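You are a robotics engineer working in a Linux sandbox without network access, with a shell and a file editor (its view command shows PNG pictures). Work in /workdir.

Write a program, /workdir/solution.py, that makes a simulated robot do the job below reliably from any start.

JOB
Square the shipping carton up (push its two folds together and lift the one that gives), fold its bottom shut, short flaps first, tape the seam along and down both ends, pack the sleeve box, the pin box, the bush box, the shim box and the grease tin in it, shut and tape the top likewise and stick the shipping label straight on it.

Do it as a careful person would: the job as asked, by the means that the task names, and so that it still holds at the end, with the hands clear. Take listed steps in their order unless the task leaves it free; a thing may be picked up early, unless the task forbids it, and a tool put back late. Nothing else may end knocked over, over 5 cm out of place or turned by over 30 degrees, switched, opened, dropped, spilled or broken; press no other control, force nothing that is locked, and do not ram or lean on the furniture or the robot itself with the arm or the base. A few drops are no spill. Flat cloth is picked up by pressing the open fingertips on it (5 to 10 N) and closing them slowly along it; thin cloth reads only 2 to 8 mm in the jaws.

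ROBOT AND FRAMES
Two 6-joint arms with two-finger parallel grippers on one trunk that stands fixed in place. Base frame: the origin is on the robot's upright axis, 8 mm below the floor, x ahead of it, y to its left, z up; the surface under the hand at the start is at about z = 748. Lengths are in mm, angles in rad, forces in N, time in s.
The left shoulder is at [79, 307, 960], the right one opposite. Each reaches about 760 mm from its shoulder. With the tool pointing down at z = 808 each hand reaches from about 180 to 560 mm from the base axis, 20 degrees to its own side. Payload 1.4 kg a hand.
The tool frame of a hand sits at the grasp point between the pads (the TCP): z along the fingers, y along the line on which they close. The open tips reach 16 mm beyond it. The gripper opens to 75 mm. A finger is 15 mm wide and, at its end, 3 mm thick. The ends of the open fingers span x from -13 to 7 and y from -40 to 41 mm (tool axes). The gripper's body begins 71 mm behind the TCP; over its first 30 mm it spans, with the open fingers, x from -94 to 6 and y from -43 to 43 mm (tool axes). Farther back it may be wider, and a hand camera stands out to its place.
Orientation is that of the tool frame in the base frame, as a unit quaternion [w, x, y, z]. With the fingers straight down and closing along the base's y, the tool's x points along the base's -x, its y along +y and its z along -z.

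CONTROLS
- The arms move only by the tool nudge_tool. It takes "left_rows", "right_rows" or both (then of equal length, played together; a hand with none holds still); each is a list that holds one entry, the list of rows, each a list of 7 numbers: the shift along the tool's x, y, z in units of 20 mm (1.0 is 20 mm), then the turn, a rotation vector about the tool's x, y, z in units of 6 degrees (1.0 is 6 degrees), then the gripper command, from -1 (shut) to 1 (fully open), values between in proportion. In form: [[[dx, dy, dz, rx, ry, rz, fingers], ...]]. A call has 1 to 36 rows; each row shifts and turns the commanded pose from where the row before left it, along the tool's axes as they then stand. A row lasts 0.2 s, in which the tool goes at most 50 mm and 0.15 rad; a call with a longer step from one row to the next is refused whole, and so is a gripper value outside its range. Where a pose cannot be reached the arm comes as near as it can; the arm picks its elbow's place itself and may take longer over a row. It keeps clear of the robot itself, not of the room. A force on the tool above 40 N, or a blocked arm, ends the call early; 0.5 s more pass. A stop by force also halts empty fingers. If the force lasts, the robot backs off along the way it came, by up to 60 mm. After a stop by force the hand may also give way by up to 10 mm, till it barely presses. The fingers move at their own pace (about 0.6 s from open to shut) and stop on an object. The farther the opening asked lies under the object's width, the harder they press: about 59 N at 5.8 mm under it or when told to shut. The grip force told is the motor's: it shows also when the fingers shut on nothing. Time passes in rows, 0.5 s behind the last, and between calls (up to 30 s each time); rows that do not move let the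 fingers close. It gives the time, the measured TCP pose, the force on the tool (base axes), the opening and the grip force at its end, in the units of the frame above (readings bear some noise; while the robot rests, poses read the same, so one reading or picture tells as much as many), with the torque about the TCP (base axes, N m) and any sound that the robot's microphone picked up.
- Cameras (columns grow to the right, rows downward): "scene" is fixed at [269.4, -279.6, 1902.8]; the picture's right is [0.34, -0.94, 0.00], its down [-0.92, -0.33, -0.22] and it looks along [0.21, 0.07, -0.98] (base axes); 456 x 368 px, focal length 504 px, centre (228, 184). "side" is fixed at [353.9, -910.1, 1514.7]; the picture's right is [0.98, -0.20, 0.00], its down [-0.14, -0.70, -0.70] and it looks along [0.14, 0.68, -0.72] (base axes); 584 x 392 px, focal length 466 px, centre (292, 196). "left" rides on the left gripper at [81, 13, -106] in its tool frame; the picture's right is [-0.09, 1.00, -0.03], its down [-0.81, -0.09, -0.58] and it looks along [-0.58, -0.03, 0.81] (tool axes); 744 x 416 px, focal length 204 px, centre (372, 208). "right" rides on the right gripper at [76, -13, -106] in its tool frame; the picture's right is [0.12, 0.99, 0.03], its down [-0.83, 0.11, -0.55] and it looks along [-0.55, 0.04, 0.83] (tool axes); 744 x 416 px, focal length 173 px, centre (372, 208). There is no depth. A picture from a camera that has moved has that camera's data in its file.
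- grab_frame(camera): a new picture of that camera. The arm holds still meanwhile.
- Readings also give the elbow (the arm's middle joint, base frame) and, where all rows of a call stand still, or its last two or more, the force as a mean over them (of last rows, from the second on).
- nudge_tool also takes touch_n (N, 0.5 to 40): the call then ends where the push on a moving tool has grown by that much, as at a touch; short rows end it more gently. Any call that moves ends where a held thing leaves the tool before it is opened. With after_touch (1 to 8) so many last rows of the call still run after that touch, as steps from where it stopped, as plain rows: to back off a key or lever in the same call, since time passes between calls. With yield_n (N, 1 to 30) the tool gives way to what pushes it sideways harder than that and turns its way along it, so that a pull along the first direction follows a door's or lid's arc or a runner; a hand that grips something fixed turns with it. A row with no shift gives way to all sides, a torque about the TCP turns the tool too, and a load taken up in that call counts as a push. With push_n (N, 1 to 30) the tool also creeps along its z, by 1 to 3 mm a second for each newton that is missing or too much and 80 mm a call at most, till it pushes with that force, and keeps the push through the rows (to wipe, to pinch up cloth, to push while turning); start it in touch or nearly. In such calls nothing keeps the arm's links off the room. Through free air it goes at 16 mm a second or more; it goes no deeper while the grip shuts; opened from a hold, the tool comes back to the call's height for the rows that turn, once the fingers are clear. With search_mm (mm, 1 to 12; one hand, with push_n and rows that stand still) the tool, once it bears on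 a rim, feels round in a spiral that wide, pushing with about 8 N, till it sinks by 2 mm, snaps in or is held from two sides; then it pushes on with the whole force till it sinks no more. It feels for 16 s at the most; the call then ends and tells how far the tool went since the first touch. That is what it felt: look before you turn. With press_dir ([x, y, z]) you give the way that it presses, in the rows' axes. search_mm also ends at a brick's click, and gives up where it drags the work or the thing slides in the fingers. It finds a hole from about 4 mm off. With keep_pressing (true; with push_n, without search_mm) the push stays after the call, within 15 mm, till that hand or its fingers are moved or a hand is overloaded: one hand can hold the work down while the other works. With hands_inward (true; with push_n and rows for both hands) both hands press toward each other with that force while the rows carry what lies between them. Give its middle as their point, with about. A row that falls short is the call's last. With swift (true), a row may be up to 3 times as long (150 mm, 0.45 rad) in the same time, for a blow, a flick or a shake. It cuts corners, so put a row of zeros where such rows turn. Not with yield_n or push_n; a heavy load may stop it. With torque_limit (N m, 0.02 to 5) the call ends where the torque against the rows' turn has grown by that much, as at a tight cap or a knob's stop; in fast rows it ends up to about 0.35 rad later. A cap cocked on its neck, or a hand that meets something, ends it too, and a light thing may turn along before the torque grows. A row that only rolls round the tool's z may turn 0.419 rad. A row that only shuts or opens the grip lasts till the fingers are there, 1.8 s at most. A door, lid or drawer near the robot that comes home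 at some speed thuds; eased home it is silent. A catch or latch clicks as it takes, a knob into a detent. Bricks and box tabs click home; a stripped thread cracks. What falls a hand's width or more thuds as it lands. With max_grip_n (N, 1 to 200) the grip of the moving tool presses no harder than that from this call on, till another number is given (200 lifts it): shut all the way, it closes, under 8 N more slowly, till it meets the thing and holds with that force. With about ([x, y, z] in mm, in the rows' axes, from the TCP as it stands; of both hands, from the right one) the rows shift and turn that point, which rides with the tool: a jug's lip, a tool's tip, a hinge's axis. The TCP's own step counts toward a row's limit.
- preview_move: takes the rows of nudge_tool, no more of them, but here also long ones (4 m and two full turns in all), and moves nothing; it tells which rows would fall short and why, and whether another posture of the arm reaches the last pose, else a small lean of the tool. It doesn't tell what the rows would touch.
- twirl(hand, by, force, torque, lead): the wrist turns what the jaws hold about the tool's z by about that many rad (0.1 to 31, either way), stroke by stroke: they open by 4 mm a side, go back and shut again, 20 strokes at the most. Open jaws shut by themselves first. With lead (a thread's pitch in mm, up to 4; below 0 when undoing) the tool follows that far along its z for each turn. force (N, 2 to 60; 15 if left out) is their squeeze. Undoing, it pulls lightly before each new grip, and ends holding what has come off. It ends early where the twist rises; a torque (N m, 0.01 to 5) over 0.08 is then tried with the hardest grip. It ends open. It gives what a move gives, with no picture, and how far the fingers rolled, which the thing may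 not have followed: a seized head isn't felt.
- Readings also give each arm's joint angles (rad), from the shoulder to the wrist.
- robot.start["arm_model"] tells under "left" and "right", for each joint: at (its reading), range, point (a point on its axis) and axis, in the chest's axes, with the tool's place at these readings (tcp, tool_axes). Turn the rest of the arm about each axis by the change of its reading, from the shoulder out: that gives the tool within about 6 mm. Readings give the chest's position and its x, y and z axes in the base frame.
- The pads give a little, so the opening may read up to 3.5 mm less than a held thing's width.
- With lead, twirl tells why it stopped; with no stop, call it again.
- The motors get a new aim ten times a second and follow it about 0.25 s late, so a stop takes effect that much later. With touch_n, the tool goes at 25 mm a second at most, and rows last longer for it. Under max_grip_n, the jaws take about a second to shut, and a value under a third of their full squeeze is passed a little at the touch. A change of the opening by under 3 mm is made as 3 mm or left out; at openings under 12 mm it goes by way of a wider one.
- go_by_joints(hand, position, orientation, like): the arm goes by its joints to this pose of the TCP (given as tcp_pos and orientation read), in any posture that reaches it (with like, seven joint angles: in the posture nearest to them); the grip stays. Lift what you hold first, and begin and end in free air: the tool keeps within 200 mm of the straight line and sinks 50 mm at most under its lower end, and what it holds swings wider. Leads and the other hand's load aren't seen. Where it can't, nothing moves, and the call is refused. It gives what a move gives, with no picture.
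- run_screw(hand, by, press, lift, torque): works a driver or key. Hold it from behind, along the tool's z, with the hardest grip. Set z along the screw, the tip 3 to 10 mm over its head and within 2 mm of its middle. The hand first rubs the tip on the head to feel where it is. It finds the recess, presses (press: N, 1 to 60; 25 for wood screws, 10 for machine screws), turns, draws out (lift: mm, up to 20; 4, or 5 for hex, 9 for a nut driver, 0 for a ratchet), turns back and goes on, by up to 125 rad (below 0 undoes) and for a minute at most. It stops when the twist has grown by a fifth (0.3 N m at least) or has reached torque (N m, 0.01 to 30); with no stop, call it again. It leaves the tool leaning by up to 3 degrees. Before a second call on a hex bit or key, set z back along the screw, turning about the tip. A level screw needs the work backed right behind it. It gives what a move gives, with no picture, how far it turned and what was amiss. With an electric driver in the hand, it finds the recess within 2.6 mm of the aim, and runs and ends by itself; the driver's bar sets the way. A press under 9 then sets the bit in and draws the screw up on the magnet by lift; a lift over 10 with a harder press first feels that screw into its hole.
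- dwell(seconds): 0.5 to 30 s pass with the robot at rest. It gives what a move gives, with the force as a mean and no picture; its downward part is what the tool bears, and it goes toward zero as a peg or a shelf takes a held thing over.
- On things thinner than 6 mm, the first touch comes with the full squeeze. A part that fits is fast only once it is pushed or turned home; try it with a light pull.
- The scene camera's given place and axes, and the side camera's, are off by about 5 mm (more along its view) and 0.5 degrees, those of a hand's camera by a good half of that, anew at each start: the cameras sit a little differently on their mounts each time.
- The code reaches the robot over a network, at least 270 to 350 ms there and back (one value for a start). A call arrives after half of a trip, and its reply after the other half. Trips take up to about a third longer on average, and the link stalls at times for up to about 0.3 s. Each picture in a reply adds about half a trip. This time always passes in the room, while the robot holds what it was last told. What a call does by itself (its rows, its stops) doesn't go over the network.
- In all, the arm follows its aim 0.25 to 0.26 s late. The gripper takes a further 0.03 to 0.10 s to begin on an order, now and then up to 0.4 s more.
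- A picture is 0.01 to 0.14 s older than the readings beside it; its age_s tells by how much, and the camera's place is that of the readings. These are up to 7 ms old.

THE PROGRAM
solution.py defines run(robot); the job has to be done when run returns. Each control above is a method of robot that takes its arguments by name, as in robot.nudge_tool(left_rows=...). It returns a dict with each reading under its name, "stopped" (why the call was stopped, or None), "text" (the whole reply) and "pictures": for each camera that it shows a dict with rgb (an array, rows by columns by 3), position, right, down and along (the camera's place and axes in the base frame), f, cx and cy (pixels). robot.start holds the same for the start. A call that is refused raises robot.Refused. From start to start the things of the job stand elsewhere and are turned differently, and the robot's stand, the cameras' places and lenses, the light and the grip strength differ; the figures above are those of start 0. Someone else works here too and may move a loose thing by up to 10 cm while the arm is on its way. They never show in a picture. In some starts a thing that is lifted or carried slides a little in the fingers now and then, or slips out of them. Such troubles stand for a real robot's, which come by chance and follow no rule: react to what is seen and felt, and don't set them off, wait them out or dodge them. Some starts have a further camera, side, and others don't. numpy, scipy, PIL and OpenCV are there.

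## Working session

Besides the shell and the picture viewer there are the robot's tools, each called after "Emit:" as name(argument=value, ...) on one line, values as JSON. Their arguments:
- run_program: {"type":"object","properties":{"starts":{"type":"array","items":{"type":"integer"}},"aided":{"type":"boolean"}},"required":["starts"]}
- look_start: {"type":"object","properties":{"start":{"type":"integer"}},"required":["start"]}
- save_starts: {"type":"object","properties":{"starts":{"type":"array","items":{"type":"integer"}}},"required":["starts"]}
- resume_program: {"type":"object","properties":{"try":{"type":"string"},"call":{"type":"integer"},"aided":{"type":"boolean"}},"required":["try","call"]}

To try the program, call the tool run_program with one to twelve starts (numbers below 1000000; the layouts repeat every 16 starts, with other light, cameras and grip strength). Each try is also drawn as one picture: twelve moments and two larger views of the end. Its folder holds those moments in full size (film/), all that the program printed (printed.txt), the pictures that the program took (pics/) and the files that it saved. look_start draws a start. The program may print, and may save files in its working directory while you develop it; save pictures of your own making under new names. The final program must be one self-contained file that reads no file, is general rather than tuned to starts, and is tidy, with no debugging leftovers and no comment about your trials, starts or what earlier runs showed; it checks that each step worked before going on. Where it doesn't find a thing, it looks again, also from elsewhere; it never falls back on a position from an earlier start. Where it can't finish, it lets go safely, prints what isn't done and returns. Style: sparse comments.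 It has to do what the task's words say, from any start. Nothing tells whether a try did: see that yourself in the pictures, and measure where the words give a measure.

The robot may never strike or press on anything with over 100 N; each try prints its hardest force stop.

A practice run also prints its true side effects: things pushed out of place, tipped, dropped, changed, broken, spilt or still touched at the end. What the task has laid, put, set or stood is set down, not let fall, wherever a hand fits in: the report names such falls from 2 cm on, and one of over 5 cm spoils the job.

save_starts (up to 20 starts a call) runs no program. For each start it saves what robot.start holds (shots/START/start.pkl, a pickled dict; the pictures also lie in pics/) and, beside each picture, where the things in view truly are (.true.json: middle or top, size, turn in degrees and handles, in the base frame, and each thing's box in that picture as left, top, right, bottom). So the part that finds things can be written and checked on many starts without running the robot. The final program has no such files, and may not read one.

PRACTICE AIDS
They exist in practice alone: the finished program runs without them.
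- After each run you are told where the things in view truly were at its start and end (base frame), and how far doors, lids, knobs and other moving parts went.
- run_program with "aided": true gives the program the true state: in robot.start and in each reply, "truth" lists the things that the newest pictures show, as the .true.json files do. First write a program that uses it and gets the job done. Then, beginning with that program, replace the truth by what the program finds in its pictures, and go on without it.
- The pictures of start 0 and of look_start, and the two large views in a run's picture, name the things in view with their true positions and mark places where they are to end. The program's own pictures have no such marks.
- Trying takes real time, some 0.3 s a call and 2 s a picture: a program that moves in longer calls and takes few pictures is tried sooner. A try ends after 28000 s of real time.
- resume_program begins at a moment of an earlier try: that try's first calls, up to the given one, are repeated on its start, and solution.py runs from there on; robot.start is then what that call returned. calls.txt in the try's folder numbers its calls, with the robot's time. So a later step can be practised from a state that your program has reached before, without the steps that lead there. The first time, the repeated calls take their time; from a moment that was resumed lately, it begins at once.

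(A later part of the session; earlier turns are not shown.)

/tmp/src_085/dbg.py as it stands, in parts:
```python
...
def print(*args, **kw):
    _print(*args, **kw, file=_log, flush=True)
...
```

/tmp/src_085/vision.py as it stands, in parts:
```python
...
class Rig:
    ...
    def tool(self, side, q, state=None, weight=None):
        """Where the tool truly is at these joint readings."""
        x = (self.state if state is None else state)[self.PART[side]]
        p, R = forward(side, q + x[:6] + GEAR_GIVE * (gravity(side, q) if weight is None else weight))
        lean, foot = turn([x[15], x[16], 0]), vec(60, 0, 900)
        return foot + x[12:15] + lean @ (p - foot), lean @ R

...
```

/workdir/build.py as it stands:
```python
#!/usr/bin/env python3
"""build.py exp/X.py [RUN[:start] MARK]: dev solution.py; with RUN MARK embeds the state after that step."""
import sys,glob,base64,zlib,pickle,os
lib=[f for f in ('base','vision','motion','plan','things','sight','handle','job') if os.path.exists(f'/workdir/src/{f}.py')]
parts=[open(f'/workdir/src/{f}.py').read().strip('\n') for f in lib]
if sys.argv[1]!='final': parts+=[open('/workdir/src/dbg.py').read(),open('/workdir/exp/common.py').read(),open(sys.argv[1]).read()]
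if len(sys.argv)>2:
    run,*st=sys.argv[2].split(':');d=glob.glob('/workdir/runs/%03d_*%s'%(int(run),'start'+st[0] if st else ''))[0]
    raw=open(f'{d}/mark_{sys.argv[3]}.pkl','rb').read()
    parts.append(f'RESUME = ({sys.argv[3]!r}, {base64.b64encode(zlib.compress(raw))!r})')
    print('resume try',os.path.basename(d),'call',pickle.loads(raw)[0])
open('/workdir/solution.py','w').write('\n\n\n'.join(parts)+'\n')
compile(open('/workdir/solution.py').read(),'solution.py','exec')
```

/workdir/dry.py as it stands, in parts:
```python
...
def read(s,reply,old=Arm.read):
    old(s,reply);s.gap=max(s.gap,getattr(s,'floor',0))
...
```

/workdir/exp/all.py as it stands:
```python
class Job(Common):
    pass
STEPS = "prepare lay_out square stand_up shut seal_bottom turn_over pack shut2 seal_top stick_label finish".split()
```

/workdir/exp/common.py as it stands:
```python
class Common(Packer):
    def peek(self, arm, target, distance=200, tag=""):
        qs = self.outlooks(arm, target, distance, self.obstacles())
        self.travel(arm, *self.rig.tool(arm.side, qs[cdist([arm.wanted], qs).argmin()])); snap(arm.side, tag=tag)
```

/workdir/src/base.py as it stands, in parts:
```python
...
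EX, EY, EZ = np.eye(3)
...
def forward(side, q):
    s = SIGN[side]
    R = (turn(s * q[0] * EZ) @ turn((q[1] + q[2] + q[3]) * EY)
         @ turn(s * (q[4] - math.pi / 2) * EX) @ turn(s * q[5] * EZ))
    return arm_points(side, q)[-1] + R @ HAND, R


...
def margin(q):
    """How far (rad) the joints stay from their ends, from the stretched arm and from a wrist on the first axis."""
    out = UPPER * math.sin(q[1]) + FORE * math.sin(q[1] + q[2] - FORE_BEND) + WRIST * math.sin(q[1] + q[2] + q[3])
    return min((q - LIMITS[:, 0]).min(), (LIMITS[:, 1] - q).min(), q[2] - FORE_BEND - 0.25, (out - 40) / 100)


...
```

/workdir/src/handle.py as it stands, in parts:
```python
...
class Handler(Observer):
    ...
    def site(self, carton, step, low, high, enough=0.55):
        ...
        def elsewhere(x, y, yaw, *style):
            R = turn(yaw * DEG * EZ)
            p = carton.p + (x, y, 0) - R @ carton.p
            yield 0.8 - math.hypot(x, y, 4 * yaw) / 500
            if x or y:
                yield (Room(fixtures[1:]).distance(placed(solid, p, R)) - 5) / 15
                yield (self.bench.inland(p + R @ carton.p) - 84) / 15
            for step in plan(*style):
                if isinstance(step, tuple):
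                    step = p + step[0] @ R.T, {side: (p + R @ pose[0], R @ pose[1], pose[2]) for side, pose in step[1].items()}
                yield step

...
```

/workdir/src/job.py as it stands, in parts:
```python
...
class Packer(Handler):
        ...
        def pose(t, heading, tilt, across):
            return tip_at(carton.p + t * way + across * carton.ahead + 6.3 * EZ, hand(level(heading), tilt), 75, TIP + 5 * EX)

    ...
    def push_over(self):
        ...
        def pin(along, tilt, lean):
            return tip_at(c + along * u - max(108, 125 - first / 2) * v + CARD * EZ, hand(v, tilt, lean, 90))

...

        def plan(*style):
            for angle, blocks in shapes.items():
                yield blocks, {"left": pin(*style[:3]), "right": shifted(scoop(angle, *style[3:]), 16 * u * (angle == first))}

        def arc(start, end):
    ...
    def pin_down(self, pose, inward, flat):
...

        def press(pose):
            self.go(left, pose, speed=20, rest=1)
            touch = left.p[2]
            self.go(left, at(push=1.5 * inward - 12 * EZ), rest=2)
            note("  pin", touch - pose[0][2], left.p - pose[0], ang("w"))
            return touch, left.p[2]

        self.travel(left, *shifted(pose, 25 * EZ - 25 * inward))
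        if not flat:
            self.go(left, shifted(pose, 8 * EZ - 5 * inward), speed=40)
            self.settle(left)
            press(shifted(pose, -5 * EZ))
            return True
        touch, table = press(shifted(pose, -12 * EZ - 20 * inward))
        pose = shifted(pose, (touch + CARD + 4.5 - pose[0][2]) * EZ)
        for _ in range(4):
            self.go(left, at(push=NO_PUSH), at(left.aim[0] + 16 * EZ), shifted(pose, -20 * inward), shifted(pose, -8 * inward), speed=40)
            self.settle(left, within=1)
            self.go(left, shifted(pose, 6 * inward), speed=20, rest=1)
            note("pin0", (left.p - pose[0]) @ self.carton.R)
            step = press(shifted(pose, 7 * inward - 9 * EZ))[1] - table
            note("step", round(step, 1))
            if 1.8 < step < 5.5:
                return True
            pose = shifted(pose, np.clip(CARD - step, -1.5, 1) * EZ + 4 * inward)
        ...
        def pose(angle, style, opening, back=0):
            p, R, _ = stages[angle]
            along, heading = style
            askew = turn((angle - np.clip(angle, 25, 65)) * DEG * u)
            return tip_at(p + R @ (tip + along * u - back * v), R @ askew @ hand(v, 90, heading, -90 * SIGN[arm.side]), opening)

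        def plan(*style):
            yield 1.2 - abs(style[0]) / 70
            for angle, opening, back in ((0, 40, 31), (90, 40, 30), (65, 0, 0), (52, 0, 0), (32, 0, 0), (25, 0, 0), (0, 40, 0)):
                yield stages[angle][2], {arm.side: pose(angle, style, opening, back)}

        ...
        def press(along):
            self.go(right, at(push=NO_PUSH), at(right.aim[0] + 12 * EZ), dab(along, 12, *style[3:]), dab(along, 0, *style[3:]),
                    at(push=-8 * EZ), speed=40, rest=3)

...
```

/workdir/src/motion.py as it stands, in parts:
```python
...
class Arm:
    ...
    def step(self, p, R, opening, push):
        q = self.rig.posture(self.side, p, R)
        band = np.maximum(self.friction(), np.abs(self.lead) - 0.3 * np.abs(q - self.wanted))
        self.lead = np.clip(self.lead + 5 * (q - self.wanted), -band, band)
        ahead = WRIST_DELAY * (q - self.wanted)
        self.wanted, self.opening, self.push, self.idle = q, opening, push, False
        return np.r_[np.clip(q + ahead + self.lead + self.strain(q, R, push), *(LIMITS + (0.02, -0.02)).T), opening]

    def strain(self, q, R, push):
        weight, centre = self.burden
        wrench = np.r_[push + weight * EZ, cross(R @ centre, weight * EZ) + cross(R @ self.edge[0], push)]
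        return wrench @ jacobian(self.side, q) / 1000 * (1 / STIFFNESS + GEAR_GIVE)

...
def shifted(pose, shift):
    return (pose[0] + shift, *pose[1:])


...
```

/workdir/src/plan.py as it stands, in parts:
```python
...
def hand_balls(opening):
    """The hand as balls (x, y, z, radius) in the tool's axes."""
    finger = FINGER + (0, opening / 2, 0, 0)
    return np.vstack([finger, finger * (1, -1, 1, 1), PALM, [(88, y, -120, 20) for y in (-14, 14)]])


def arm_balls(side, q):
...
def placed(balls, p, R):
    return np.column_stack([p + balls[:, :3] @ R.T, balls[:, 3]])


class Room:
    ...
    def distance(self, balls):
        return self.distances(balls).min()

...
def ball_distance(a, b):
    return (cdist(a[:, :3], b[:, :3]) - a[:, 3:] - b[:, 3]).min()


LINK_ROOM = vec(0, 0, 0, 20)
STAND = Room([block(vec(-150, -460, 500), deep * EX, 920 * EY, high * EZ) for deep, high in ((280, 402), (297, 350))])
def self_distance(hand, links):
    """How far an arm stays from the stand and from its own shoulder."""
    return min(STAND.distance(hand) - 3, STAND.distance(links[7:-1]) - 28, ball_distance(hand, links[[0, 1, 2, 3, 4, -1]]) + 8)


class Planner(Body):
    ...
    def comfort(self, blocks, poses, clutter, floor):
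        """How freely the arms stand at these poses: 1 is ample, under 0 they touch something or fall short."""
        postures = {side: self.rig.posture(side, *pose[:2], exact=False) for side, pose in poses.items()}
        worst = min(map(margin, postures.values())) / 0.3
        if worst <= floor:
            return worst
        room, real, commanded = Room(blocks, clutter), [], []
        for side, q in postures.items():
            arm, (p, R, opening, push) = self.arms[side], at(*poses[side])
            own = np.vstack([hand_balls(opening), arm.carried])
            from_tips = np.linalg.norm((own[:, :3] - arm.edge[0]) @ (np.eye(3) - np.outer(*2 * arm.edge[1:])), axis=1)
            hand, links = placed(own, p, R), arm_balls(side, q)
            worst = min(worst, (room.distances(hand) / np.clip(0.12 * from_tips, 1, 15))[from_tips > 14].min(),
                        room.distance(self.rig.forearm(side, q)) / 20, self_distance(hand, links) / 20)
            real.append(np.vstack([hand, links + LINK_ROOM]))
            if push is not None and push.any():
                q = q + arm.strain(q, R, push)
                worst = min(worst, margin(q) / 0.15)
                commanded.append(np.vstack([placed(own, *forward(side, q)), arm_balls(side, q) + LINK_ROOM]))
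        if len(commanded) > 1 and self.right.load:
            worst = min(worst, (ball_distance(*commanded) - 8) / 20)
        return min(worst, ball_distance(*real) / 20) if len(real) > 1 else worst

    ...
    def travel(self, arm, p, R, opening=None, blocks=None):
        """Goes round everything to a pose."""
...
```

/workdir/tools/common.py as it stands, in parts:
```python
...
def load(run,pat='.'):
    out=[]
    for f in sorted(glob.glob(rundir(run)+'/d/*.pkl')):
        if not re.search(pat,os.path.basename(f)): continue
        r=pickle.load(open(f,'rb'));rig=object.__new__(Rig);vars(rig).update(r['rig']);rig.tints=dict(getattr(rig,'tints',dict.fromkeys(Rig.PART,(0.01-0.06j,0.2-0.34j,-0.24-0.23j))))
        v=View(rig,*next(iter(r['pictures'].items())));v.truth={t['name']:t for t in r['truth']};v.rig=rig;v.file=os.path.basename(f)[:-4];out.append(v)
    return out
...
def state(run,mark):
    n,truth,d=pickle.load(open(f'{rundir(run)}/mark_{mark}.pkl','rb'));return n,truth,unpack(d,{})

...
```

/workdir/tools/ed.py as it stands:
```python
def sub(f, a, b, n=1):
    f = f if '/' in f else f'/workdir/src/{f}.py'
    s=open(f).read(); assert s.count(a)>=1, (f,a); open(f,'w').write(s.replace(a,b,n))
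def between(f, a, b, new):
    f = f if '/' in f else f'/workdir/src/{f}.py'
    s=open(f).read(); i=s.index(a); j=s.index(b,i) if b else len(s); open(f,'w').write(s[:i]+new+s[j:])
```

```bash
cd /workdir && cat src/base.py src/vision.py
```

```text
import contextlib
import copy
import functools
import math
import re

import cv2
import numpy as np
from scipy.spatial.distance import cdist
from scipy.spatial.transform import Rotation

DEG = math.pi / 180
EX, EY, EZ = np.eye(3)
SIGN = {"left": -1, "right": 1}
LIMITS = np.array([[-2.583, 3.019], [-1.535, 2.059], [0.035, 3.054],
                   [-1.535, 1.535], [0.035, 3.106], [-2.059, 2.059]])
UPPER, FORE, FORE_BEND, WRIST = 264.0, 252.24, 0.2401, 74.0
HAND = np.array([44.0, 0.0, 166.3])
STIFFNESS = np.array([80.0, 80.0, 80.0, 10.0, 10.0, 10.0])
WRIST_DELAY = np.array([0, 0, 0, 0.6, 0.6, 0.6])
GEAR_GIVE = np.array([0.0008, 0.0012, 0.0006, 0.007, 0.009, 0.008])


class Failure(Exception):
    pass


class NoRoom(Failure):
    pass


class Missed(Failure):
    """A thing was not where it was thought to be, or has left the fingers."""


class Rehearsal(Exception):
    """Hands over the plan of a step in place of doing it."""


def vec(*values):
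    return np.array(values, float)


def unit(v):
    return np.asarray(v, float) / np.linalg.norm(v)


def cross(a, b):
    return a[..., (1, 2, 0)] * b[..., (2, 0, 1)] - a[..., (2, 0, 1)] * b[..., (1, 2, 0)]


def wrap(angle, period=2 * math.pi):
    return (angle + period / 2) % period - period / 2


def turn(rotvec):
    return cv2.Rodrigues(np.asarray(rotvec, float))[0]


def turn_of(R):
    return Rotation.from_matrix(R).as_rotvec()


def frame(z, x):
    z = unit(z)
    x = unit(x - (x @ z) * z)
    return np.column_stack([x, cross(z, x), z])


def arm_points(side, q):
    s = SIGN[side]
    radial = vec(math.cos(q[0]), s * math.sin(q[0]), 0)
    points = [vec(60, -300 * s, 960) + 20 * radial]
    for length, a in ((UPPER, q[1]), (FORE, q[1] + q[2] - FORE_BEND), (WRIST, q[1] + q[2] + q[3])):
        points.append(points[-1] + length * (math.sin(a) * radial + math.cos(a) * EZ))
    return points


def forward(side, q):
    s = SIGN[side]
    R = (turn(s * q[0] * EZ) @ turn((q[1] + q[2] + q[3]) * EY)
         @ turn(s * (q[4] - math.pi / 2) * EX) @ turn(s * q[5] * EZ))
    return arm_points(side, q)[-1] + R @ HAND, R


def inverse(side, p, R):
    s = SIGN[side]
    w = p - R @ HAND - (60, -300 * s, 960)
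    heading = math.atan2(w[1], w[0])
    c, n = math.cos(heading), math.sin(heading)
    M = np.array([[c, n, 0], [-n, c, 0], [0, 0, 1]]) @ R
    pitch = math.atan2(M[0, 2], M[2, 2]) % (2 * math.pi)
    lean = -math.asin(max(-1, min(1, M[1, 2])))
    roll = math.atan2(M[1, 0], M[1, 1])
    r = math.hypot(w[0], w[1]) - 20 - WRIST * math.sin(pitch)
    h = w[2] - WRIST * math.cos(pitch)
    cosine = (r * r + h * h - UPPER ** 2 - FORE ** 2) / (2 * UPPER * FORE)
    bend = math.acos(max(-1, cosine)) if cosine < 1 else 3 * (1 - cosine)
    shoulder = math.atan2(r, h) - math.atan2(FORE * math.sin(bend), UPPER + FORE * math.cos(bend))
    elbow = bend + FORE_BEND
    return vec(s * heading, shoulder, elbow, pitch - shoulder - elbow, math.pi / 2 + s * lean, s * roll)


def margin(q):
    """How far (rad) the joints stay from their ends, from the stretched arm and from a wrist on the first axis."""
    out = UPPER * math.sin(q[1]) + FORE * math.sin(q[1] + q[2] - FORE_BEND) + WRIST * math.sin(q[1] + q[2] + q[3])
    return min((q - LIMITS[:, 0]).min(), (LIMITS[:, 1] - q).min(), q[2] - FORE_BEND - 0.25, (out - 40) / 100)


def jacobian(side, q):
    """Shift (mm) and turn of the tool for each joint's turn."""
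    s = SIGN[side]
    p, R = forward(side, q)
    shoulder, elbow, wrist, hand = arm_points(side, q)
    across = vec(-s * math.sin(q[0]), math.cos(q[0]), 0)
    axes = np.array([s * EZ, across, across, across, s * cross(across, hand - wrist) / WRIST, s * R[:, 2]])
    origins = np.array([(60, -300 * s, 960), shoulder, elbow, wrist, hand, hand])
    return np.vstack([cross(axes, p - origins).T, axes.T])


def gravity(side, q):
    """Torque (N m) of the arm's own weight at each joint."""
    shoulder, elbow, wrist, hand = arm_points(side, q)
    p, R = forward(side, q)
    arms = np.array([(shoulder + elbow) / 2, (elbow + wrist) / 2, hand, p + R @ vec(-35, 0, -95)]) - p
    wrenches = np.c_[np.zeros((4, 2)), -np.ones(4), -arms[:, 1], arms[:, 0], np.zeros(4)]
    carried = np.arange(6) < vec(2, 3, 4, 6)[:, None]
    return vec(12.2, 8.3, 7.5, 6.9) @ (wrenches @ jacobian(side, q) * carried) / 1000
SLACK = [0.3] * 3 + [0.001] * 3, [0.8] * 3 + [0.004] * 3
CORNERS = np.array([[i, j, k] for i in (0, 1) for j in (0, 1) for k in (0, 1)], float)
BROWN, TABLE, ROOM, PALE, DARK, YELLOW, ORANGE, RED, BLUE = (1 << k for k in range(9))


def block(origin, a, b, c):
    return origin + CORNERS @ np.array([a, b, c])


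def camera_pose(picture):
    U, _, V = np.linalg.svd(np.array([picture["right"], picture["down"], picture["along"]]).T)
    return vec(*picture["position"]), U @ V


def cluster(values, centre, radii=(0.18, 0.12, 0.08, 0.06)):
    for radius in radii:
        near = values[np.abs(values - centre) < radius]
        if len(near) > 100:
            centre = complex(np.median(near.real), np.median(near.imag))
    return centre


class Rig:
    """Estimates of the joints' offsets, the seats and tints of the cameras, and the table's height."""

    PART = {"left": slice(0, 17), "right": slice(17, 34), "scene": slice(34, 40)}

    def __init__(self, start):
        self.mount, self.tints = {}, dict.fromkeys(self.PART, (0.01 - 0.06j, 0.2 - 0.34j, -0.24 - 0.23j))
        for side in SIGN:
            p, R = forward(side, np.delete(start[side + "_joint angles"], 2))
            eye, axes = camera_pose(start["pictures"][side])
            self.mount[side] = R.T @ (eye - p), R.T @ axes
        arm = [0.02, 0.03, 0.04, 0.06, 0.03, 0.035, 3, 3, 4, 0.005, 0.005, 0.005, 4, 3, 3, 0.005, 0.006]
        trunk = np.zeros((5, 41))
        trunk[:, 12:17] = trunk[:, 29:34] = np.diag([12, 5, 5, 0.01, 0.025])
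        self.state = np.r_[np.zeros(40), 740.0]
        self.weight = np.linalg.inv(np.diag(vec(*arm, *arm, 5, 5, 10, 0.009, 0.009, 0.009, 8) ** 2) + trunk.T @ trunk)

    @property
    def table(self):
        return self.state[-1]

    def tool(self, side, q, state=None, weight=None):
        """Where the tool truly is at these joint readings."""
        x = (self.state if state is None else state)[self.PART[side]]
        p, R = forward(side, q + x[:6] + GEAR_GIVE * (gravity(side, q) if weight is None else weight))
        lean, foot = turn([x[15], x[16], 0]), vec(60, 0, 900)
        return foot + x[12:15] + lean @ (p - foot), lean @ R

    def forearm(self, side, q):
        x = self.state[self.PART[side]]
        lean, foot = turn([x[15], x[16], 0]), vec(60, 0, 900)
        return placed(arm_balls(side, q + x[:6])[7:-1], foot + x[12:15] - lean @ foot, lean)

    def posture(self, side, p, R, exact=True):
        """The joint readings at which the tool truly has this pose."""
        x = self.state[self.PART[side]]
        lean, foot = turn([x[15], x[16], 0]), vec(60, 0, 900)
        q = inverse(side, foot + lean.T @ (p - foot - x[12:15]), lean.T @ R) - x[:6]
        return q - GEAR_GIVE * gravity(side, q) if exact else q

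    def learn_tints(self, views):
        tint, light = np.array([v.tint for v in views]), np.array([v.light for v in views])
        white, card, table = self.tints[views[0].name]
        self.tints[views[0].name] = (cluster(tint[light > np.percentile(light, 96)], white),
                                     cluster(tint[(light > 40) & (tint.real > 0.08)], card),
                                     cluster(tint[(light > 50) & (tint.real < -0.1) & (tint.imag < -0.08)], table))

    def eye(self, view, state):
        x = state[self.PART[view.name]]
        if view.name == "scene":
            return view.given[0] + x[:3], turn(x[3:]) @ view.given[1]
        p, R = self.tool(view.name, view.joints, state, view.weight)
        seat, axes = self.mount[view.name]
        return p + R @ (seat + x[6:9]), R @ turn(x[9:12]) @ axes


class View:
    def __init__(self, rig, name, picture):
        self.rig, self.name = rig, name
        self.given = camera_pose(picture)
        self.f, self.centre = picture["f"], vec(picture["cx"] - 0.5, picture["cy"] - 0.5)
        self.rgb = cv2.GaussianBlur(np.asarray(picture["rgb"], np.float32), (0, 0), 0.7)
        red, green, blue = np.moveaxis(np.log(self.rgb + 6), 2, 0)
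        self.tint, self.light = red - green + 1j * (blue - green), self.rgb.mean(2)
        if name in SIGN:
            seat, axes = rig.mount[name]
            R = self.given[1] @ axes.T
            self.joints = inverse(name, self.given[0] - R @ seat, R)
            self.weight = gravity(name, self.joints)
        self.p, self.R = rig.eye(self, rig.state)

    def colours(self):
        """The colours that each pixel may have, as bits."""
        white, card, table = self.rig.tints[self.name]
        step, tint = abs(card - white), self.tint - white
        hue, strength, lit = np.angle(tint, deg=True), np.abs(tint) / step, self.light > 22
        green = (np.abs(self.tint - table) < 0.36 * step) & lit
        usual = np.median(self.light[green] if green.mean() > 0.02 else self.light)
        tests = [(np.abs(self.tint - card) < 0.5 * step) & lit, green, (tint.real < -0.33 * step) & lit | green,
                 (strength < 0.42) & (self.light > usual), (strength < 0.8) & (self.light < 0.75 * usual) & ~green,
                 (np.abs(hue + 84) < 19) & (strength > 1.55), (np.abs(hue + 44) < 25) & (strength > 1.7),
                 (np.abs(hue - 4) < 27) & (strength > 1.2), (np.abs(hue - 135) < 27) & (strength > 1)]
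        return sum(test.astype(np.uint16) << k for k, test in enumerate(tests))

    def colours_at(self, pixels):
        index = np.clip(np.rint(pixels), 0, np.array(self.light.shape[::-1]) - 1).astype(int)
        return self.colours[index[..., 1], index[..., 0]] * self.shows(pixels, 0)

    def project(self, points):
        d = (points - self.p) @ self.R
        return d[..., :2] / np.maximum(d[..., 2:], 5) * self.f + self.centre

    def ray(self, pixels):
        d = (pixels - self.centre) / self.f
        return d @ self.R.T[:2] + self.R[:, 2]

    def on_level(self, pixels, z):
        d = self.ray(pixels)
        return self.p + d * (z - self.p[2]) / np.minimum(d[..., 2:], -1e-3)

    def shows(self, pixels, border=2):
        return ((pixels >= border) & (pixels < np.array(self.rgb.shape[1::-1]) - 1 - border)).all(-1)

    def sample(self, pixels):
        pixels = pixels.astype(np.float32)
        return cv2.remap(self.rgb, pixels[..., 0], pixels[..., 1], cv2.INTER_LINEAR, borderMode=cv2.BORDER_CONSTANT)


def level_grid(centre, reach, cell):
    steps = np.arange(-(reach // cell), reach // cell + 1) * cell
    return centre + steps[None, :, None] * EX + steps[:, None, None] * EY


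def evidence(views, points, inside, outside, doubt=1):
    """From 1 where the views show these points in one kind of colour, to -1 for the other."""
    colours = np.array([view.colours_at(view.project(points)) for view in views])
    pro = (colours & inside > 0).sum(0)
    contra = doubt * ((colours & outside > 0) & (colours & inside == 0)).sum(0)
    return ((pro - contra) / (pro + contra + 0.3)).astype(np.float32)


def match(field, grid, bodies, yaws, allowed=True):
    """The score, place and yaw at which the bodies' footprint stands out best from a field on a level grid."""
    cell = grid[0, 1, 0] - grid[0, 0, 0]
    half = int(max(np.linalg.norm(body[:, :2], axis=1).max() for body in bodies) / cell) + 5
    results = []
    for yaw in yaws:
        inner = np.zeros((2 * half + 1,) * 2, np.uint8)
        for body in bodies:
            cv2.fillConvexPoly(inner, cv2.convexHull(np.rint((body @ turn(yaw * EZ).T)[:, :2] / cell + half).astype(np.int32)), 1)
        ring = cv2.dilate(inner, np.ones((7, 7), np.uint8)) - inner
        scores = cv2.filter2D(field, -1, (2 * inner / inner.sum() - ring / ring.sum()) / 3, borderType=cv2.BORDER_CONSTANT)
        best = np.unravel_index(np.where(allowed, scores, -1).argmax(), scores.shape)
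        results.append((scores[best], *grid[best][:2], yaw))
    return max(results)


def outline(view, bodies, spacing=5):
    """Points on the common outline of convex bodies: two corners, the share between them and the normal."""
    found, hulls, first = [], [], 0
    for body in bodies:
        pixels = view.project(body)
        depth = (body - view.p) @ view.R[:, 2]
        a = cv2.convexHull(pixels.astype(np.float32), returnPoints=False)[:, 0]
        b = np.roll(a, -1)
        length = np.linalg.norm(pixels[b] - pixels[a], axis=1) + 1e-9
        normals = (pixels[b] - pixels[a])[:, ::-1] * (1, -1) / length[:, None]
        hulls.append((normals, (normals * pixels[a]).sum(1)))
        for i, j, count, normal in zip(a, b, np.minimum(length / spacing + 0.5, 40).astype(int), normals):
            if min(depth[i], depth[j]) > 5:
                found += [(first + i, first + j, (k + 0.5) / count, *normal) for k in range(count)]
        first += len(body)
    found = np.array(found).reshape(-1, 5)
    pixels = view.project(between(np.vstack(bodies), found)) + 0.05 * found[:, 3:]
    keep = view.shows(pixels, 3)
    for normals, distances in hulls:
        keep &= (pixels @ normals.T - distances).max(1) > 0
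    return found[keep]


def between(corners, marks):
    a, b = corners[..., marks[:, 0].astype(int), :], corners[..., marks[:, 1].astype(int), :]
    return a + marks[:, 2:3] * (b - a)


def find_edges(view, pixels, normals, reach, rim):
    """How far along each normal the nearest fitting edge lies, and whether there is one."""
    steps = np.arange(-math.ceil(reach) - 3, math.ceil(reach) + 3.1, 0.5)
    lines = pixels[:, None] + steps[:, None] * normals[:, None]
    colours, kinds = view.sample(lines), view.colours_at(lines)
    inner, outer = colours[:, :-12], colours[:, 12:]
    slope = ((colours[:, 4:-8] - colours[:, 8:-4]) * (inner - outer)).sum(2)
    slope /= np.linalg.norm(inner - outer, axis=2) + 1
    peak = (kinds[:, 1:-13] & rim[0] > 0) & (kinds[:, 13:-1] & rim[1] > 0) & (kinds[:, 13:-1] & rim[0] == 0)
    peak &= (slope[:, 1:-1] >= slope[:, :-2]) & (slope[:, 1:-1] > slope[:, 2:])
    best = (peak * slope[:, 1:-1] / (1 + (steps[7:-7] / reach) ** 2)).argmax(1)
    rows = np.arange(len(pixels))
    before, top, after = (slope[rows, best + k] for k in range(3))
    return steps[best + 7] + 0.25 * (before - after) / np.minimum(before - 2 * top + after, -1e-3), peak[rows, best]


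def fit(views, shape, guess, spread, rim, reaches, learn=False):
    """Fits the parameters of a shape, and with learn the rig's, to its outline; gives them and the share seen."""
    rig, guess = views[0].rig, np.asarray(guess, float)
    size, fixed = len(guess), len(rig.state)
    start = np.r_[rig.state, guess, np.zeros(6 * len(views))]
    prior = np.diag(np.r_[np.full(fixed, 1e-3), spread, np.ravel([SLACK[view.name in SIGN] for view in views])] ** -2.0)
    if learn:
        prior[:fixed, :fixed] = rig.weight
    x, own = start.copy(), slice(fixed, fixed + size)
    for reach in reaches:
        table = x[fixed - 1] * EZ
        bodies = [body + table for body in shape(x[own])]
        corners = np.vstack(bodies)
        motion = np.array([0 * corners + EZ] + [(np.vstack(shape(x[own] + d)) + table - corners) / 1e-4
                                                for d in 1e-4 * np.eye(size)])
        systems, seen, expected = [], 0, 1
        for k, view in enumerate(views):
            free = fixed + size + 6 * k + np.arange(6)
            part = np.arange(fixed)[rig.PART[view.name] if learn else slice(0)]
            p, R = rig.eye(view, x)
            nudged = [rig.eye(view, x[:fixed] + 1e-5 * (np.arange(fixed) == i)) for i in part]
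            twists = np.reshape([np.r_[p2 - p, (R2 @ R.T)[(2, 0, 1), (1, 2, 0)]] for p2, R2 in nudged], (-1, 6)) / 1e-5
            view.p, view.R = p + x[free[:3]], turn(x[free[3:]]) @ R
            marks = outline(view, bodies)
            if not len(marks):
                continue
            pixels = view.project(between(corners, marks))
            sides = view.colours_at(pixels + vec(-3, 3)[:, None, None] * marks[:, 3:])
            expected += 0.2 * len(marks) + 0.8 * (sides & (rim[0] | rim[1]) > 0).all(0).sum()
            miss, found = find_edges(view, pixels, marks[:, 3:], reach, rim)
            marks, miss = marks[found], miss[found]
            seen += np.sum(np.abs(miss) < 1.2)
            arm = between(corners, marks) - view.p
            d = arm @ view.R
            pull = np.c_[marks[:, 3:], -(marks[:, 3:] * d[:, :2]).sum(1) / d[:, 2]] * view.f / d[:, 2:] @ view.R.T
            by_eye = -np.c_[pull, np.cross(arm, pull)]
            J = np.c_[by_eye @ twists.T, (between(motion, marks) * pull).sum(2).T, by_eye]
            systems.append((np.r_[part, fixed - 1:fixed + size, free], J, miss))
        step = np.zeros(len(x))
        for scale in (reach, reach / 2, reach / 4, reach / 5):
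            H, g = prior.copy(), prior @ (start - x)
            for index, J, miss in systems:
                weight = 1 / (1 + ((miss - J @ step[index]) / scale) ** 2) / max(0.7, reach / 5) ** 2
                H[np.ix_(index, index)] += J.T * weight @ J
                g[index] += J.T @ (weight * miss)
            step = np.linalg.solve(H, g)
        x += step
    if learn:
        rig.state, rig.weight = x[:fixed], np.linalg.inv(np.linalg.inv(H)[:fixed, :fixed])
    for view in views:
        view.p, view.R = rig.eye(view, rig.state)
    return x[own], seen / expected
```

```bash
cd /workdir && ./lg 88 33 | sed -n 1,75p | cut -c1-170; cat tools/tr.py
```

```text
#### 088_start33
site [45.  -0.7  0. ] 0.71
slide the carton [15. 10.  0.] 1.0 
dragged [-13.6  -2.2  -2.9]
dragged [-2.3 -0.8 -3. ]
dragged [ 0.8 -0.5 -2.8]
watch [ 406.7 -278.7  745.8] [-0.1  0.2] 0.3 2.0 [-0.  0. -0. -0.] [0.97, 0.93] w=2.0 in [392, -188, 814, -102] tilt 0
move the tape gun [  31.     0.     0.     0.  -141.6    0. ] 0.91 
  hover 0.43 [-1.   1.1  0. ]
  down [-2.6  0.3 -0.1]
  took -0.2 [ 1.4 -0.1 -0.2] [19.5  1.9 23.5] tilt 0
  seat [-0.  -2.3  0.3] 0.24
  put [-0.1  0.5 -0.5]
square the carton [ 12.1  30.4  -3.1 -26.5  44.5   8.3  -0.7] 0.82 
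SHORT 106  row 2 (row 2: the arm would meet the robot's body; short by 10.0 mm and 0.017 rad)
  pin 9.474776348054547 [-3.2  2.5 10.6] w=2.0 in [392, -188, 814, -102] tilt 0
pin0 [-0.8  4.1 -1.7]
  pin 4.575365547097135 [-2.  -2.4  0.2] w=2.0 in [396, -190, 814, -102] tilt 0
step -1.7
pin0 [-0.7  3.9 -2.2]
  pin 3.428756031164312 [-2.7 -2.6 -0.3] w=2.0 in [400, -193, 814, -102] tilt 0
step -1.2
pin0 [-1.3  3.9 -2.8]
  pin 2.2599194891089383 [-3.3 -0.4 -1.6] w=2.0 in [402, -194, 814, -102] tilt 0
step -1.5
pin0 [-1.3  3.9 -3.5]
  pin 1.3566956334087763 [-4.7  0.3 -3.1] w=2.0 in [405, -193, 814, -104] tilt 0
step -2.0
watch [ 415.3 -286.4  746.1] [ 8.6 -7.7] -2.3 2.2 [-0.  0. -0. -0.] [0.98, 0.95, 0.95, 0.95, 0.17, 0.02] w=2.0 in [406, -193, 814, -104] tilt 0
square the carton [ 15.5  32.3  -2.5 -28.5  48.8   3.8   7.5] 0.91 
SHORT 145  row 3 (row 3: the arm would meet the robot's body; short by 17.0 mm and 0.052 rad)
  pin 9.226365142621376 [-2.5 -3.8  9.9] w=2.0 in [406, -193, 814, -104] tilt 0
pin0 [-0.5  5.  -0.9]
  pin 5.383918375128701 [-2.5 -1.9  0.5] w=2.0 in [408, -194, 814, -104] tilt 0
step -0.9
pin0 [-0.2  4.7 -1.1]
  pin 3.4386061527891343 [-3.8 -0.2 -0.8] w=2.0 in [411, -195, 814, -104] tilt 0
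step -1.2
pin0 [-1.7  4.6 -0.3]
  pin 2.708089437795138 [-3.9  1.2 -1.8] w=2.0 in [415, -195, 814, -105] tilt 0
step -1.2
pin0 [-0.7  4.8 -0.3]
  pin 8.078887929620237 [-2.3 -1.9  4. ] w=2.0 in [418, -199, 814, -105] tilt 0
step 5.5
watch [ 425.6 -293.6  745.8] [10.3 -7.2] -1.6 1.9 [-0.  0. -0. -0.] [0.99, 0.96, 0.96, 0.96, 0.14, 0.1] w=2.0 in [418, -199, 814, -105] tilt 0
square the carton [ 16.   36.3  -1.  -27.2  45.9   6.9   7.9] 0.94 
SHORT 184  row 2 (row 2: the arm would meet the robot's body; short by 11.0 mm and 0.035 rad)
  pin 9.041782962942193 [-3.   1.4 10.2] w=2.0 in [418, -199, 814, -105] tilt 0
pin0 [-1.4  4.3 -1.3]
  pin 4.17982521517888 [-2.7 -0.3  0.3] w=2.0 in [420, -200, 814, -105] tilt 0
step -1.7
pin0 [-0.3  4.1 -1.7]
  pin 4.343904647448198 [-3.7 -0.  -0.9] w=2.0 in [423, -201, 814, -106] tilt 0
step -1.9
pin0 [-1.8  5.  -3.5]
  pin 2.166284185992936 [-3.1 -1.2 -1.6] w=2.0 in [428, -204, 814, -106] tilt 0
step -1.6
pin0 [-0.7  3.6 -2. ]
  pin 1.9315597064496615 [-3.  -2.  -2.6] w=2.0 in [431, -206, 814, -107] tilt 0
step -1.6
watch [ 436.  -299.9  745.7] [10.4 -6.2] -1.6 1.9 [-0.  0. -0. -0.] [0.97, 0.94, 0.94, 0.94, 0.27, 0.25] w=2.0 in [431, -205, 814, -107]
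square the carton [ 16.   36.3  -1.  -27.2  45.9   6.9   7.9] 0.96 
SHORT 222  row 4 (row 4: the arm would meet the robot's body; short by 12.0 mm and 0.035 rad)
  pin 8.989627437599552 [-3.6  1.1  9.6] w=2.0 in [431, -205, 814, -107]
pin0 [-1.5  5.4 -1.7]
  pin 5.0863225885607335 [-1.8 -2.6 -0.1] w=2.0 in [434, -208, 814, -107]
step -1.5
pin0 [ 0.2  3.5 -1.6]
  pin 3.8537150958732127 [-3.6 -2.5 -0.9] w=2.0 in [436, -210, 814, -107]
step -1.3
pin0 [-1.1  4.2 -2.8]
  pin 2.235498614603216 [-3.8  0.1 -2. ] w=2.0 in [439, -211, 814, -107]
step -1.4
pin0 [-1.4  3.9 -3.6]
  pin 1.759316617279751 [-2.9 -0.2 -2.5] w=2.0 in [444, -213, 814, -108]
#!/usr/bin/env python3
"""tr.py RUN:START FROM TO [names...] : per call tool lag, push, gap and truths"""
exec(open('/workdir/tools/common.py').read())
r,st=sys.argv[1].split(':');d=f'/workdir/runs/{int(r):03d}_start{st}'
J=state(sys.argv[1],sorted(glob.glob(d+'/mark_*'),key=os.path.getmtime)[-1].split('mark_')[1][:-4])[2]
f=open(d+'/trace.pkl','rb');I=lambda v:str(np.round(v).astype(int).tolist()).replace(' ','')
while True:
    try: n,arms,tr=pickle.load(f)
    except EOFError: break
    if not int(sys.argv[2])<=n<=int(sys.argv[3]): continue
    o=[]
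    for s,(q,w,push,gap) in arms.items():
        if '-'+s[0] in sys.argv: continue
        p=J.rig.tool(s,q)[0];o.append(f"{s[0]}{I(p)} lag{I(p-J.rig.tool(s,w)[0])}"+(f" F{I(push)}" if push.any() else '')+f" g{gap:.1f}")
    for nm in sys.argv[4:]:
        t=[v for k,v in tr.items() if k.endswith(nm)]
        if t: t=t[0];o.append(f"{nm}:{I(t.get('centre',t.get('top')))} {t.get('now',t.get('yaw')):.0f}/{t.get('tilt','')}")
    print(n,*o)
```

```bash
cd /workdir && cat tools/common.py | head -40; cat > /tmp/sd.py <<'E'
exec(open('/workdir/tools/common.py').read())
import re
for rs in sys.argv[1:]:
    r,st=rs.split(':');d=f'/workdir/runs/{int(r):03d}_start{st}'
    J=state(rs,sorted(glob.glob(d+'/mark_*'),key=os.path.getmtime)[-1].split('mark_')[1][:-4])[2]
    f=open(d+'/trace.pkl','rb');out=[]
    prev=None
    short={int(l.split()[0]) for l in open(d+'/text.txt') if "robot's body" in l}
    while True:
        try: n,arms,tr=pickle.load(f)
        except EOFError: break
        for s,(q,w,push,gap) in arms.items():
            arm=J.arms[s]
            if n in short and s=='left':
                w=prev[s][1]; push=-12*EZ
            if push.any():
                R=J.rig.tool(s,w)[1]
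                qc=w+arm.strain(w,R,push)
                h=placed(hand_balls(0),*forward(s,qc));l=arm_balls(s,qc)
                out.append((round(self_distance(h,l)),n,s[0],n in short,round(STAND.distance(h)),round(STAND.distance(l[7:-1])),round(ball_distance(h,l[[0,1,2,3,4,-1]])),round(self_distance(placed(hand_balls(0),*J.rig.tool(s,w)),arm_balls(s,w)))))
        prev=arms
    print(rs,*sorted(out)[:14],sep='\n')
E
python3 /tmp/sd.py 88:33
```

```text
exec(open('/workdir/src/base.py').read());exec(open('/workdir/src/motion.py').read());exec(open('/workdir/src/vision.py').read());exec(open('/workdir/src/plan.py').read())
import glob,pickle,sys,json,time,os
np.set_printoptions(precision=1,suppress=True,linewidth=200)
exec('T=3.7\n'+'def frame_of'+open('/workdir/tools/fit0.py').read().split('def frame_of')[1].split('if __name__')[0])
note=print
class Bot: pass
def start(i):
    b=Bot();b.last=pickle.load(open(f'/workdir/shots/{i}/start.pkl','rb'));b.joints=lambda s:np.delete(vec(*b.last[s+'_joint angles']),2)
    b.truth=list({t['name']:t for f in glob.glob(f'/workdir/shots/{i}/pics/*.true.json') for t in json.load(open(f))['things']}.values())
    return b
def overlay(views,bodies,out='/workdir/v/m.png',cols=2,sc=1):
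    ims=[]
    for v in views:
        o=cv2.resize(np.clip(v.rgb[:,:,::-1],0,255).astype(np.uint8),None,fx=sc,fy=sc)
        m=outline(v,bodies)
        for x in v.project(between(np.vstack(bodies),m)): cv2.circle(o,tuple(np.round((x+.5)*sc-.5).astype(int)),1,(255,0,0),-1)
        ims.append(o)
    h=max(i.shape[0] for i in ims);w=max(i.shape[1] for i in ims)
    ims=[np.pad(i,((0,h-i.shape[0]),(0,w-i.shape[1]),(0,0))) for i in ims]
    while len(ims)%cols: ims.append(np.zeros_like(ims[0]))
    cv2.imwrite(out,np.vstack([np.hstack(ims[i:i+cols]) for i in range(0,len(ims),cols)]))
import re
for _f in ('things','sight','handle','job'):
    if os.path.exists(f'/workdir/src/{_f}.py'): exec(open(f'/workdir/src/{_f}.py').read())
def rundir(run):
    run=str(run)
    return sorted(glob.glob('/workdir/runs/*'),key=lambda s:int(os.path.basename(s).split('_')[0]))[-1] if run=='last' else glob.glob('/workdir/runs/%03d_*%s'%(int(run.split(':')[0]),'start'+run.split(':')[1] if ':' in run else ''))[0]
def load(run,pat='.'):
    out=[]
    for f in sorted(glob.glob(rundir(run)+'/d/*.pkl')):
        if not re.search(pat,os.path.basename(f)): continue
        r=pickle.load(open(f,'rb'));rig=object.__new__(Rig);vars(rig).update(r['rig']);rig.tints=dict(getattr(rig,'tints',dict.fromkeys(Rig.PART,(0.01-0.06j,0.2-0.34j,-0.24-0.23j))))
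        v=View(rig,*next(iter(r['pictures'].items())));v.truth={t['name']:t for t in r['truth']};v.rig=rig;v.file=os.path.basename(f)[:-4];out.append(v)
    return out
def tile(ims,cols,out='/workdir/v/m.png',gamma=0.7):
    ims=[(255*(np.clip(i[:,:,::-1],0,255)/255)**gamma).astype(np.uint8) for i in ims]
    h=max(i.shape[0] for i in ims);w=max(i.shape[1] for i in ims)
    ims=[np.pad(i,((0,h-i.shape[0]),(0,w-i.shape[1]),(0,0))) for i in ims]
    while len(ims)%cols: ims.append(np.zeros_like(ims[0]))
    cv2.imwrite(out,np.vstack([np.hstack(ims[i:i+cols]) for i in range(0,len(ims),cols)]))
88:33
(-20, 184, 'l', True, 2, 8, 251, 0)
(-18, 106, 'l', True, -1, 10, 241, -2)
(-17, 145, 'l', True, 3, 11, 247, 1)
(-9, 222, 'l', True, 15, 19, 256, 12)
(9, 194, 'l', False, 32, 37, 255, 26)
(9, 265, 'l', False, 34, 37, 271, 27)
(11, 112, 'l', False, 30, 39, 244, 25)
(12, 152, 'l', False, 33, 40, 250, 28)
(13, 202, 'l', False, 36, 41, 255, 30)
(14, 120, 'l', False, 34, 42, 245, 29)
(16, 160, 'l', False, 37, 44, 250, 32)
(17, 210, 'l', False, 40, 45, 256, 34)
(18, 128, 'l', False, 38, 46, 245, 33)
(20, 167, 'l', False, 41, 48, 251, 36)
```

```bash
cd /workdir && python3 /tmp/sd.py 86:34 86:32 2>&1 | head -32; cat dry.py; cat dryall
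```

```text
86:34
(17, 76, 'l', False, 39, 45, 231, 29)
(17, 77, 'l', False, 39, 45, 231, 29)
(17, 78, 'l', False, 39, 45, 231, 29)
(17, 79, 'l', False, 39, 45, 231, 29)
(17, 80, 'l', False, 39, 45, 231, 29)
(17, 81, 'l', False, 39, 45, 231, 29)
(17, 82, 'l', False, 39, 45, 231, 29)
(17, 83, 'l', False, 39, 45, 231, 29)
(17, 84, 'l', False, 39, 45, 231, 29)
(23, 589, 'r', False, 41, 51, 134, 26)
(42, 588, 'r', False, 48, 70, 130, 40)
(46, 539, 'l', False, 106, 74, 204, 39)
(48, 538, 'l', False, 112, 76, 199, 42)
(48, 587, 'r', False, 51, 94, 126, 45)
86:32
(-23, 345, 'l', True, -20, 33, 210, 18)
(42, 343, 'l', True, 54, 70, 199, 71)
(68, 290, 'l', False, 71, 151, 265, 146)
(68, 291, 'l', False, 71, 151, 265, 146)
(68, 314, 'l', False, 71, 151, 265, 146)
(68, 315, 'l', False, 71, 151, 265, 146)
(68, 317, 'l', False, 71, 151, 265, 146)
(68, 318, 'l', False, 71, 151, 265, 146)
(68, 319, 'l', False, 71, 151, 265, 146)
(68, 320, 'l', False, 71, 151, 265, 146)
(68, 321, 'l', False, 71, 151, 265, 146)
(68, 322, 'l', False, 71, 151, 265, 146)
(68, 323, 'l', False, 71, 151, 265, 146)
(77, 238, 'l', False, 99, 105, 208, 71)
#!/usr/bin/env python3
"""dry.py L[/M]... : ideal rehearsal of the whole job on layout L (things) with table pose of layout M; -v verbose"""
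exec(open('/workdir/tools/db.py').read())
import traceback
V='-v' in sys.argv
fit=lambda views,shape,guess,*a,**k:(np.array(guess,float),.8)
ang=inhand=lambda *a:''
snap=lambda *a,**k:0;evidence=lambda *a:np.ones(1)
Thing.seek=Carton.seek=lambda *a:.6
class FakeView:
    def __init__(s,rig): s.rig=rig
class P(Packer):
    def survey(s): pass
    def pin_down(s,*a): return super().pin_down(*a[:2],False)
    heard=property(lambda s:11*['rip']+['snap'],lambda s,v:0)
    def view(s,c): return FakeView(s.rig)
    def take(s,arm,thing,hold):
        arm.floor=thing.width;super().take(arm,thing,hold)
    def put(s,arm,*a):
        super().put(arm,*a);arm.floor=0
exec(open('/workdir/tools/stubs.py').read())
def read(s,reply,old=Arm.read):
    old(s,reply);s.gap=max(s.gap,getattr(s,'floor',0))
Arm.read=read
def check(arm,*a,step=Arm.step):
    o=step(arm,*a);m=margin(arm.wanted)
    if m<0 and step_name not in flagged: flagged.add(step_name);out.append(f'REACH:{step_name}:{arm.side[0]}:'+traceback.extract_stack()[-5].name+np.array2string(arm.wanted,precision=2))
    return o
Arm.step=check
def note(*a):
    if len(a)==4 and isinstance(a[2],float) and isinstance(a[3],str) and ' ' in a[0]:
        if V: print(*a,flush=True)
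        w=a[0].split()
        if w[0]=='move' and w[2]!='carton': out.append(w[2][:2].upper()+('' if a[2]>.5 else '%d'%(10*a[2])))
        elif w[0]!='take' or a[2]<.5: out.append(w[0][:3]+('' if a[2]>.7 else '%d'%(10*a[2])))
    elif a and isinstance(a[0],str) and a[0] in('site','cannot'): out.append(f'{a[0]}{a[1]}{a[2]}')
    elif a and isinstance(a[0],str) and a[0]=='travel again': out.append('AGAIN')
if os.environ.get('X'): exec(open(os.environ['X']).read())
import cProfile,pstats;PR=cProfile.Profile()
if '-p' in sys.argv: PR.enable()
for L in [a for a in sys.argv[1:] if a[0]!='-']:
    J=scene(int(L.split(':')[1])%16 if ':' in L else int(L.split('/')[0]),P);out=[];flagged=set();t0=time.time()
    if '/' in L:
        p,R,_=DB[int(L.split('/')[1])]['things']['table'];p=vec(*p[:2],J.bench.p[2]);D=R@J.bench.R.T;o=J.bench.p
        for t in J.standing: t.p,t.R=p+D@(t.p-o),D@t.R
    names=open('/workdir/exp/all.py').read().split('"')[-2].split();opt=dict(a[2:].split('=',1) for a in sys.argv if a[:2]=='--');key='/tmp/dry/'+L.replace('/','_')+'_'
    os.makedirs('/tmp/dry',exist_ok=True);J.robot.start={};J.robot.r.pop('pictures');J.last=J.robot.r
    if ':' in L:
        r,st,mk=L.split(':');bot=J.robot;vars(J).update(vars(state(f'{r}:{st}',mk)[2]));J.robot=bot;J.last=bot.r
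        for a in J.arms.values(): a.floor=a.load.width if a.load else 0
        names=names[names.index(opt.pop('from')):] if 'from' in opt else names[names.index(mk)+1:]
        if 'do' in opt: exec(opt['do'])
    if 'from' in opt: J=pickle.load(open(key+opt['from'],'rb'));names=names[names.index(opt['from']):]
    if 'to' in opt: names=names[:names.index(opt['to'])+1]
    try:
        for step_name in names:
            pickle.dump(J,open(key+step_name,'wb'));getattr(J,step_name.rstrip('2'))()
    except Failure as e: out.append(f'FAIL {step_name}: {e}')
    except Exception as e: out.append(f'CRASH {step_name}: {e!r} line {traceback.extract_tb(e.__traceback__)[-1][1:3]}')
    tile([plot(J,L,.4)],1,key+'end.png',gamma=1)
    print(L,*out,f"{J.robot.n}c {J.robot.r['time_s']:.0f}s cpu{time.time()-t0:.0f}",flush=True)
if '-p' in sys.argv: pstats.Stats(PR).sort_stats('cumtime').print_stats('<string>',24)
#!/bin/bash
export OMP_NUM_THREADS=1
printf '%s\n' ${@:-$(seq 0 15)} | xargs -P2 -n1 /workdir/dry.py 2>&1 | sort -n
```

```bash
cd /workdir && cat > /tmp/e.py <<'E'
exec(open('/workdir/tools/ed.py').read())
sub('plan','''                worst = min(worst, margin(q) / 0.15)
                commanded.append(np.vstack([placed(own, *forward(side, q)), arm_balls(side, q) + LINK_ROOM]))
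''','''                hand, links = placed(own, *forward(side, q)), arm_balls(side, q)
                worst = min(worst, margin(q) / 0.15, self_distance(hand, links) / 20)
                commanded.append(np.vstack([hand, links + LINK_ROOM]))
''')
sub('handle','''{side: (p + R @ pose[0], R @ pose[1], pose[2]) for side, pose in step[1].items()}''','''{side: (p + R @ pose[0], R @ pose[1], *pose[2:]) for side, pose in step[1].items()}''')
sub('job','''        def plan(*style):
            for angle, blocks in shapes.items():
''','''        def plan(*style):
            yield (), {"left": (*shifted(pin(*style[:3]), -15 * v * flat), -12 * EZ)}
            for angle, blocks in shapes.items():
''')
sub('job','''press(shifted(pose, -12 * EZ - 20 * inward))''','''press(shifted(pose, -12 * EZ - 15 * inward))''')
sub('job','''shifted(pose, -20 * inward), shifted(pose, -8 * inward), speed=40)''','''shifted(pose, -15 * inward), shifted(pose, -8 * inward), speed=40)''')
sub('job','''self.travel(left, *shifted(pose, 25 * EZ - 25 * inward))''','''self.travel(left, *shifted(pose, 25 * EZ - 20 * inward))''')
E
python3 /tmp/e.py; export OMP_NUM_THREADS=1; nproc; time (printf '%s\n' $(seq 0 15) | xargs -P2 -n1 -I{} ./dry.py {} --to=square 2>&1 | sort -n)
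```

```text
1
0 GR SL PI TA SL squ squ 89c 197s cpu10
xargs: warning: options --max-args and --replace/-I/-i are mutually exclusive, ignoring previous --max-args value
1 BU CRASH square: ValueError('matmul: Input operand 1 has a mismatch in its core dimension 0, with gufunc signature (n?,k),(k,m?)->(n?,m?) (size 3 is different from 0)') line (60, 'elsewhere') 11c 25s cpu3
2 PI3 squ squ 45c 104s cpu6
3 GR SL CRASH square: ValueError('matmul: Input operand 1 has a mismatch in its core dimension 0, with gufunc signature (n?,k),(k,m?)->(n?,m?) (size 3 is different from 0)') line (60, 'elsewhere') 22c 49s cpu3
4 SH GR SL squ squ 68c 161s cpu9
5 site[-25.  -35.4  -0.4]0.6 CRASH square: ValueError('matmul: Input operand 1 has a mismatch in its core dimension 0, with gufunc signature (n?,k),(k,m?)->(n?,m?) (size 3 is different from 0)') line (60, 'elsewhere') 0c 0s cpu7
6 squ squ 35c 94s cpu4
7 CRASH square: ValueError('matmul: Input operand 1 has a mismatch in its core dimension 0, with gufunc signature (n?,k),(k,m?)->(n?,m?) (size 3 is different from 0)') line (60, 'elsewhere') 0c 0s cpu3
8 SL2 BU squ squ 57c 137s cpu5
9 GR SL CRASH square: ValueError('matmul: Input operand 1 has a mismatch in its core dimension 0, with gufunc signature (n?,k),(k,m?)->(n?,m?) (size 3 is different from 0)') line (60, 'elsewhere') 22c 46s cpu3
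10 GR BU CRASH square: ValueError('matmul: Input operand 1 has a mismatch in its core dimension 0, with gufunc signature (n?,k),(k,m?)->(n?,m?) (size 3 is different from 0)') line (60, 'elsewhere') 22c 51s cpu4
11 GR SL PI CRASH square: ValueError('matmul: Input operand 1 has a mismatch in its core dimension 0, with gufunc signature (n?,k),(k,m?)->(n?,m?) (size 3 is different from 0)') line (60, 'elsewhere') 33c 67s cpu4
12 SL BU GR TA GR squ squ 90c 213s cpu7
13 PI BU CRASH square: ValueError('matmul: Input operand 1 has a mismatch in its core dimension 0, with gufunc signature (n?,k),(k,m?)->(n?,m?) (size 3 is different from 0)') line (60, 'elsewhere') 22c 51s cpu4
14 BU GR squ squ 57c 134s cpu3
15 GR SL squ squ 57c 141s cpu3
real	0m41.765s
user	1m20.336s
sys	0m0.577s
```

```bash
cd /workdir && sed -i 's|yield (), {"left": (\*shifted(pin|yield shapes[first], {"left": (*shifted(pin|' src/job.py; export OMP_NUM_THREADS=1; time (printf '%s\n' 1 3 5 7 9 10 11 13 | xargs -P2 -I{} ./dry.py {} --to=square 2>&1 | sort -n)
```

```text
1 BU site[80.4  1.2  0. ]0.64 sli TA squ squ 65c 157s cpu9
3 GR SL site[ 4.7 15.2  0. ]0.77 sli squ squ 66c 173s cpu10
5 site[-25.  -35.4  -0.4]0.6 site[95.3 -0.   0. ]0.61 sli squ squ6 46c 124s cpu11
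7 site[48.1  4.2  0. ]0.7 sli TA squ squ 55c 140s cpu13
9 GR SL site[-76.1  84.6   0. ]0.57 sli squ7 squ5 67c 170s cpu9
10 GR BU site[-13.8  74.9   0. ]0.65 sli squ squ6 67c 174s cpu10
11 GR SL PI site[14.7 98.   0. ]0.6 sli squ squ 79c 196s cpu8
13 PI BU site[145.9  70.8   0. ]0.48 sli squ5 squ 65c 160s cpu11
real	0m45.276s
user	1m23.217s
sys	0m0.296s
```

```bash
cd /workdir && ./build.py exp/all.py
```

```text
(no output)
```

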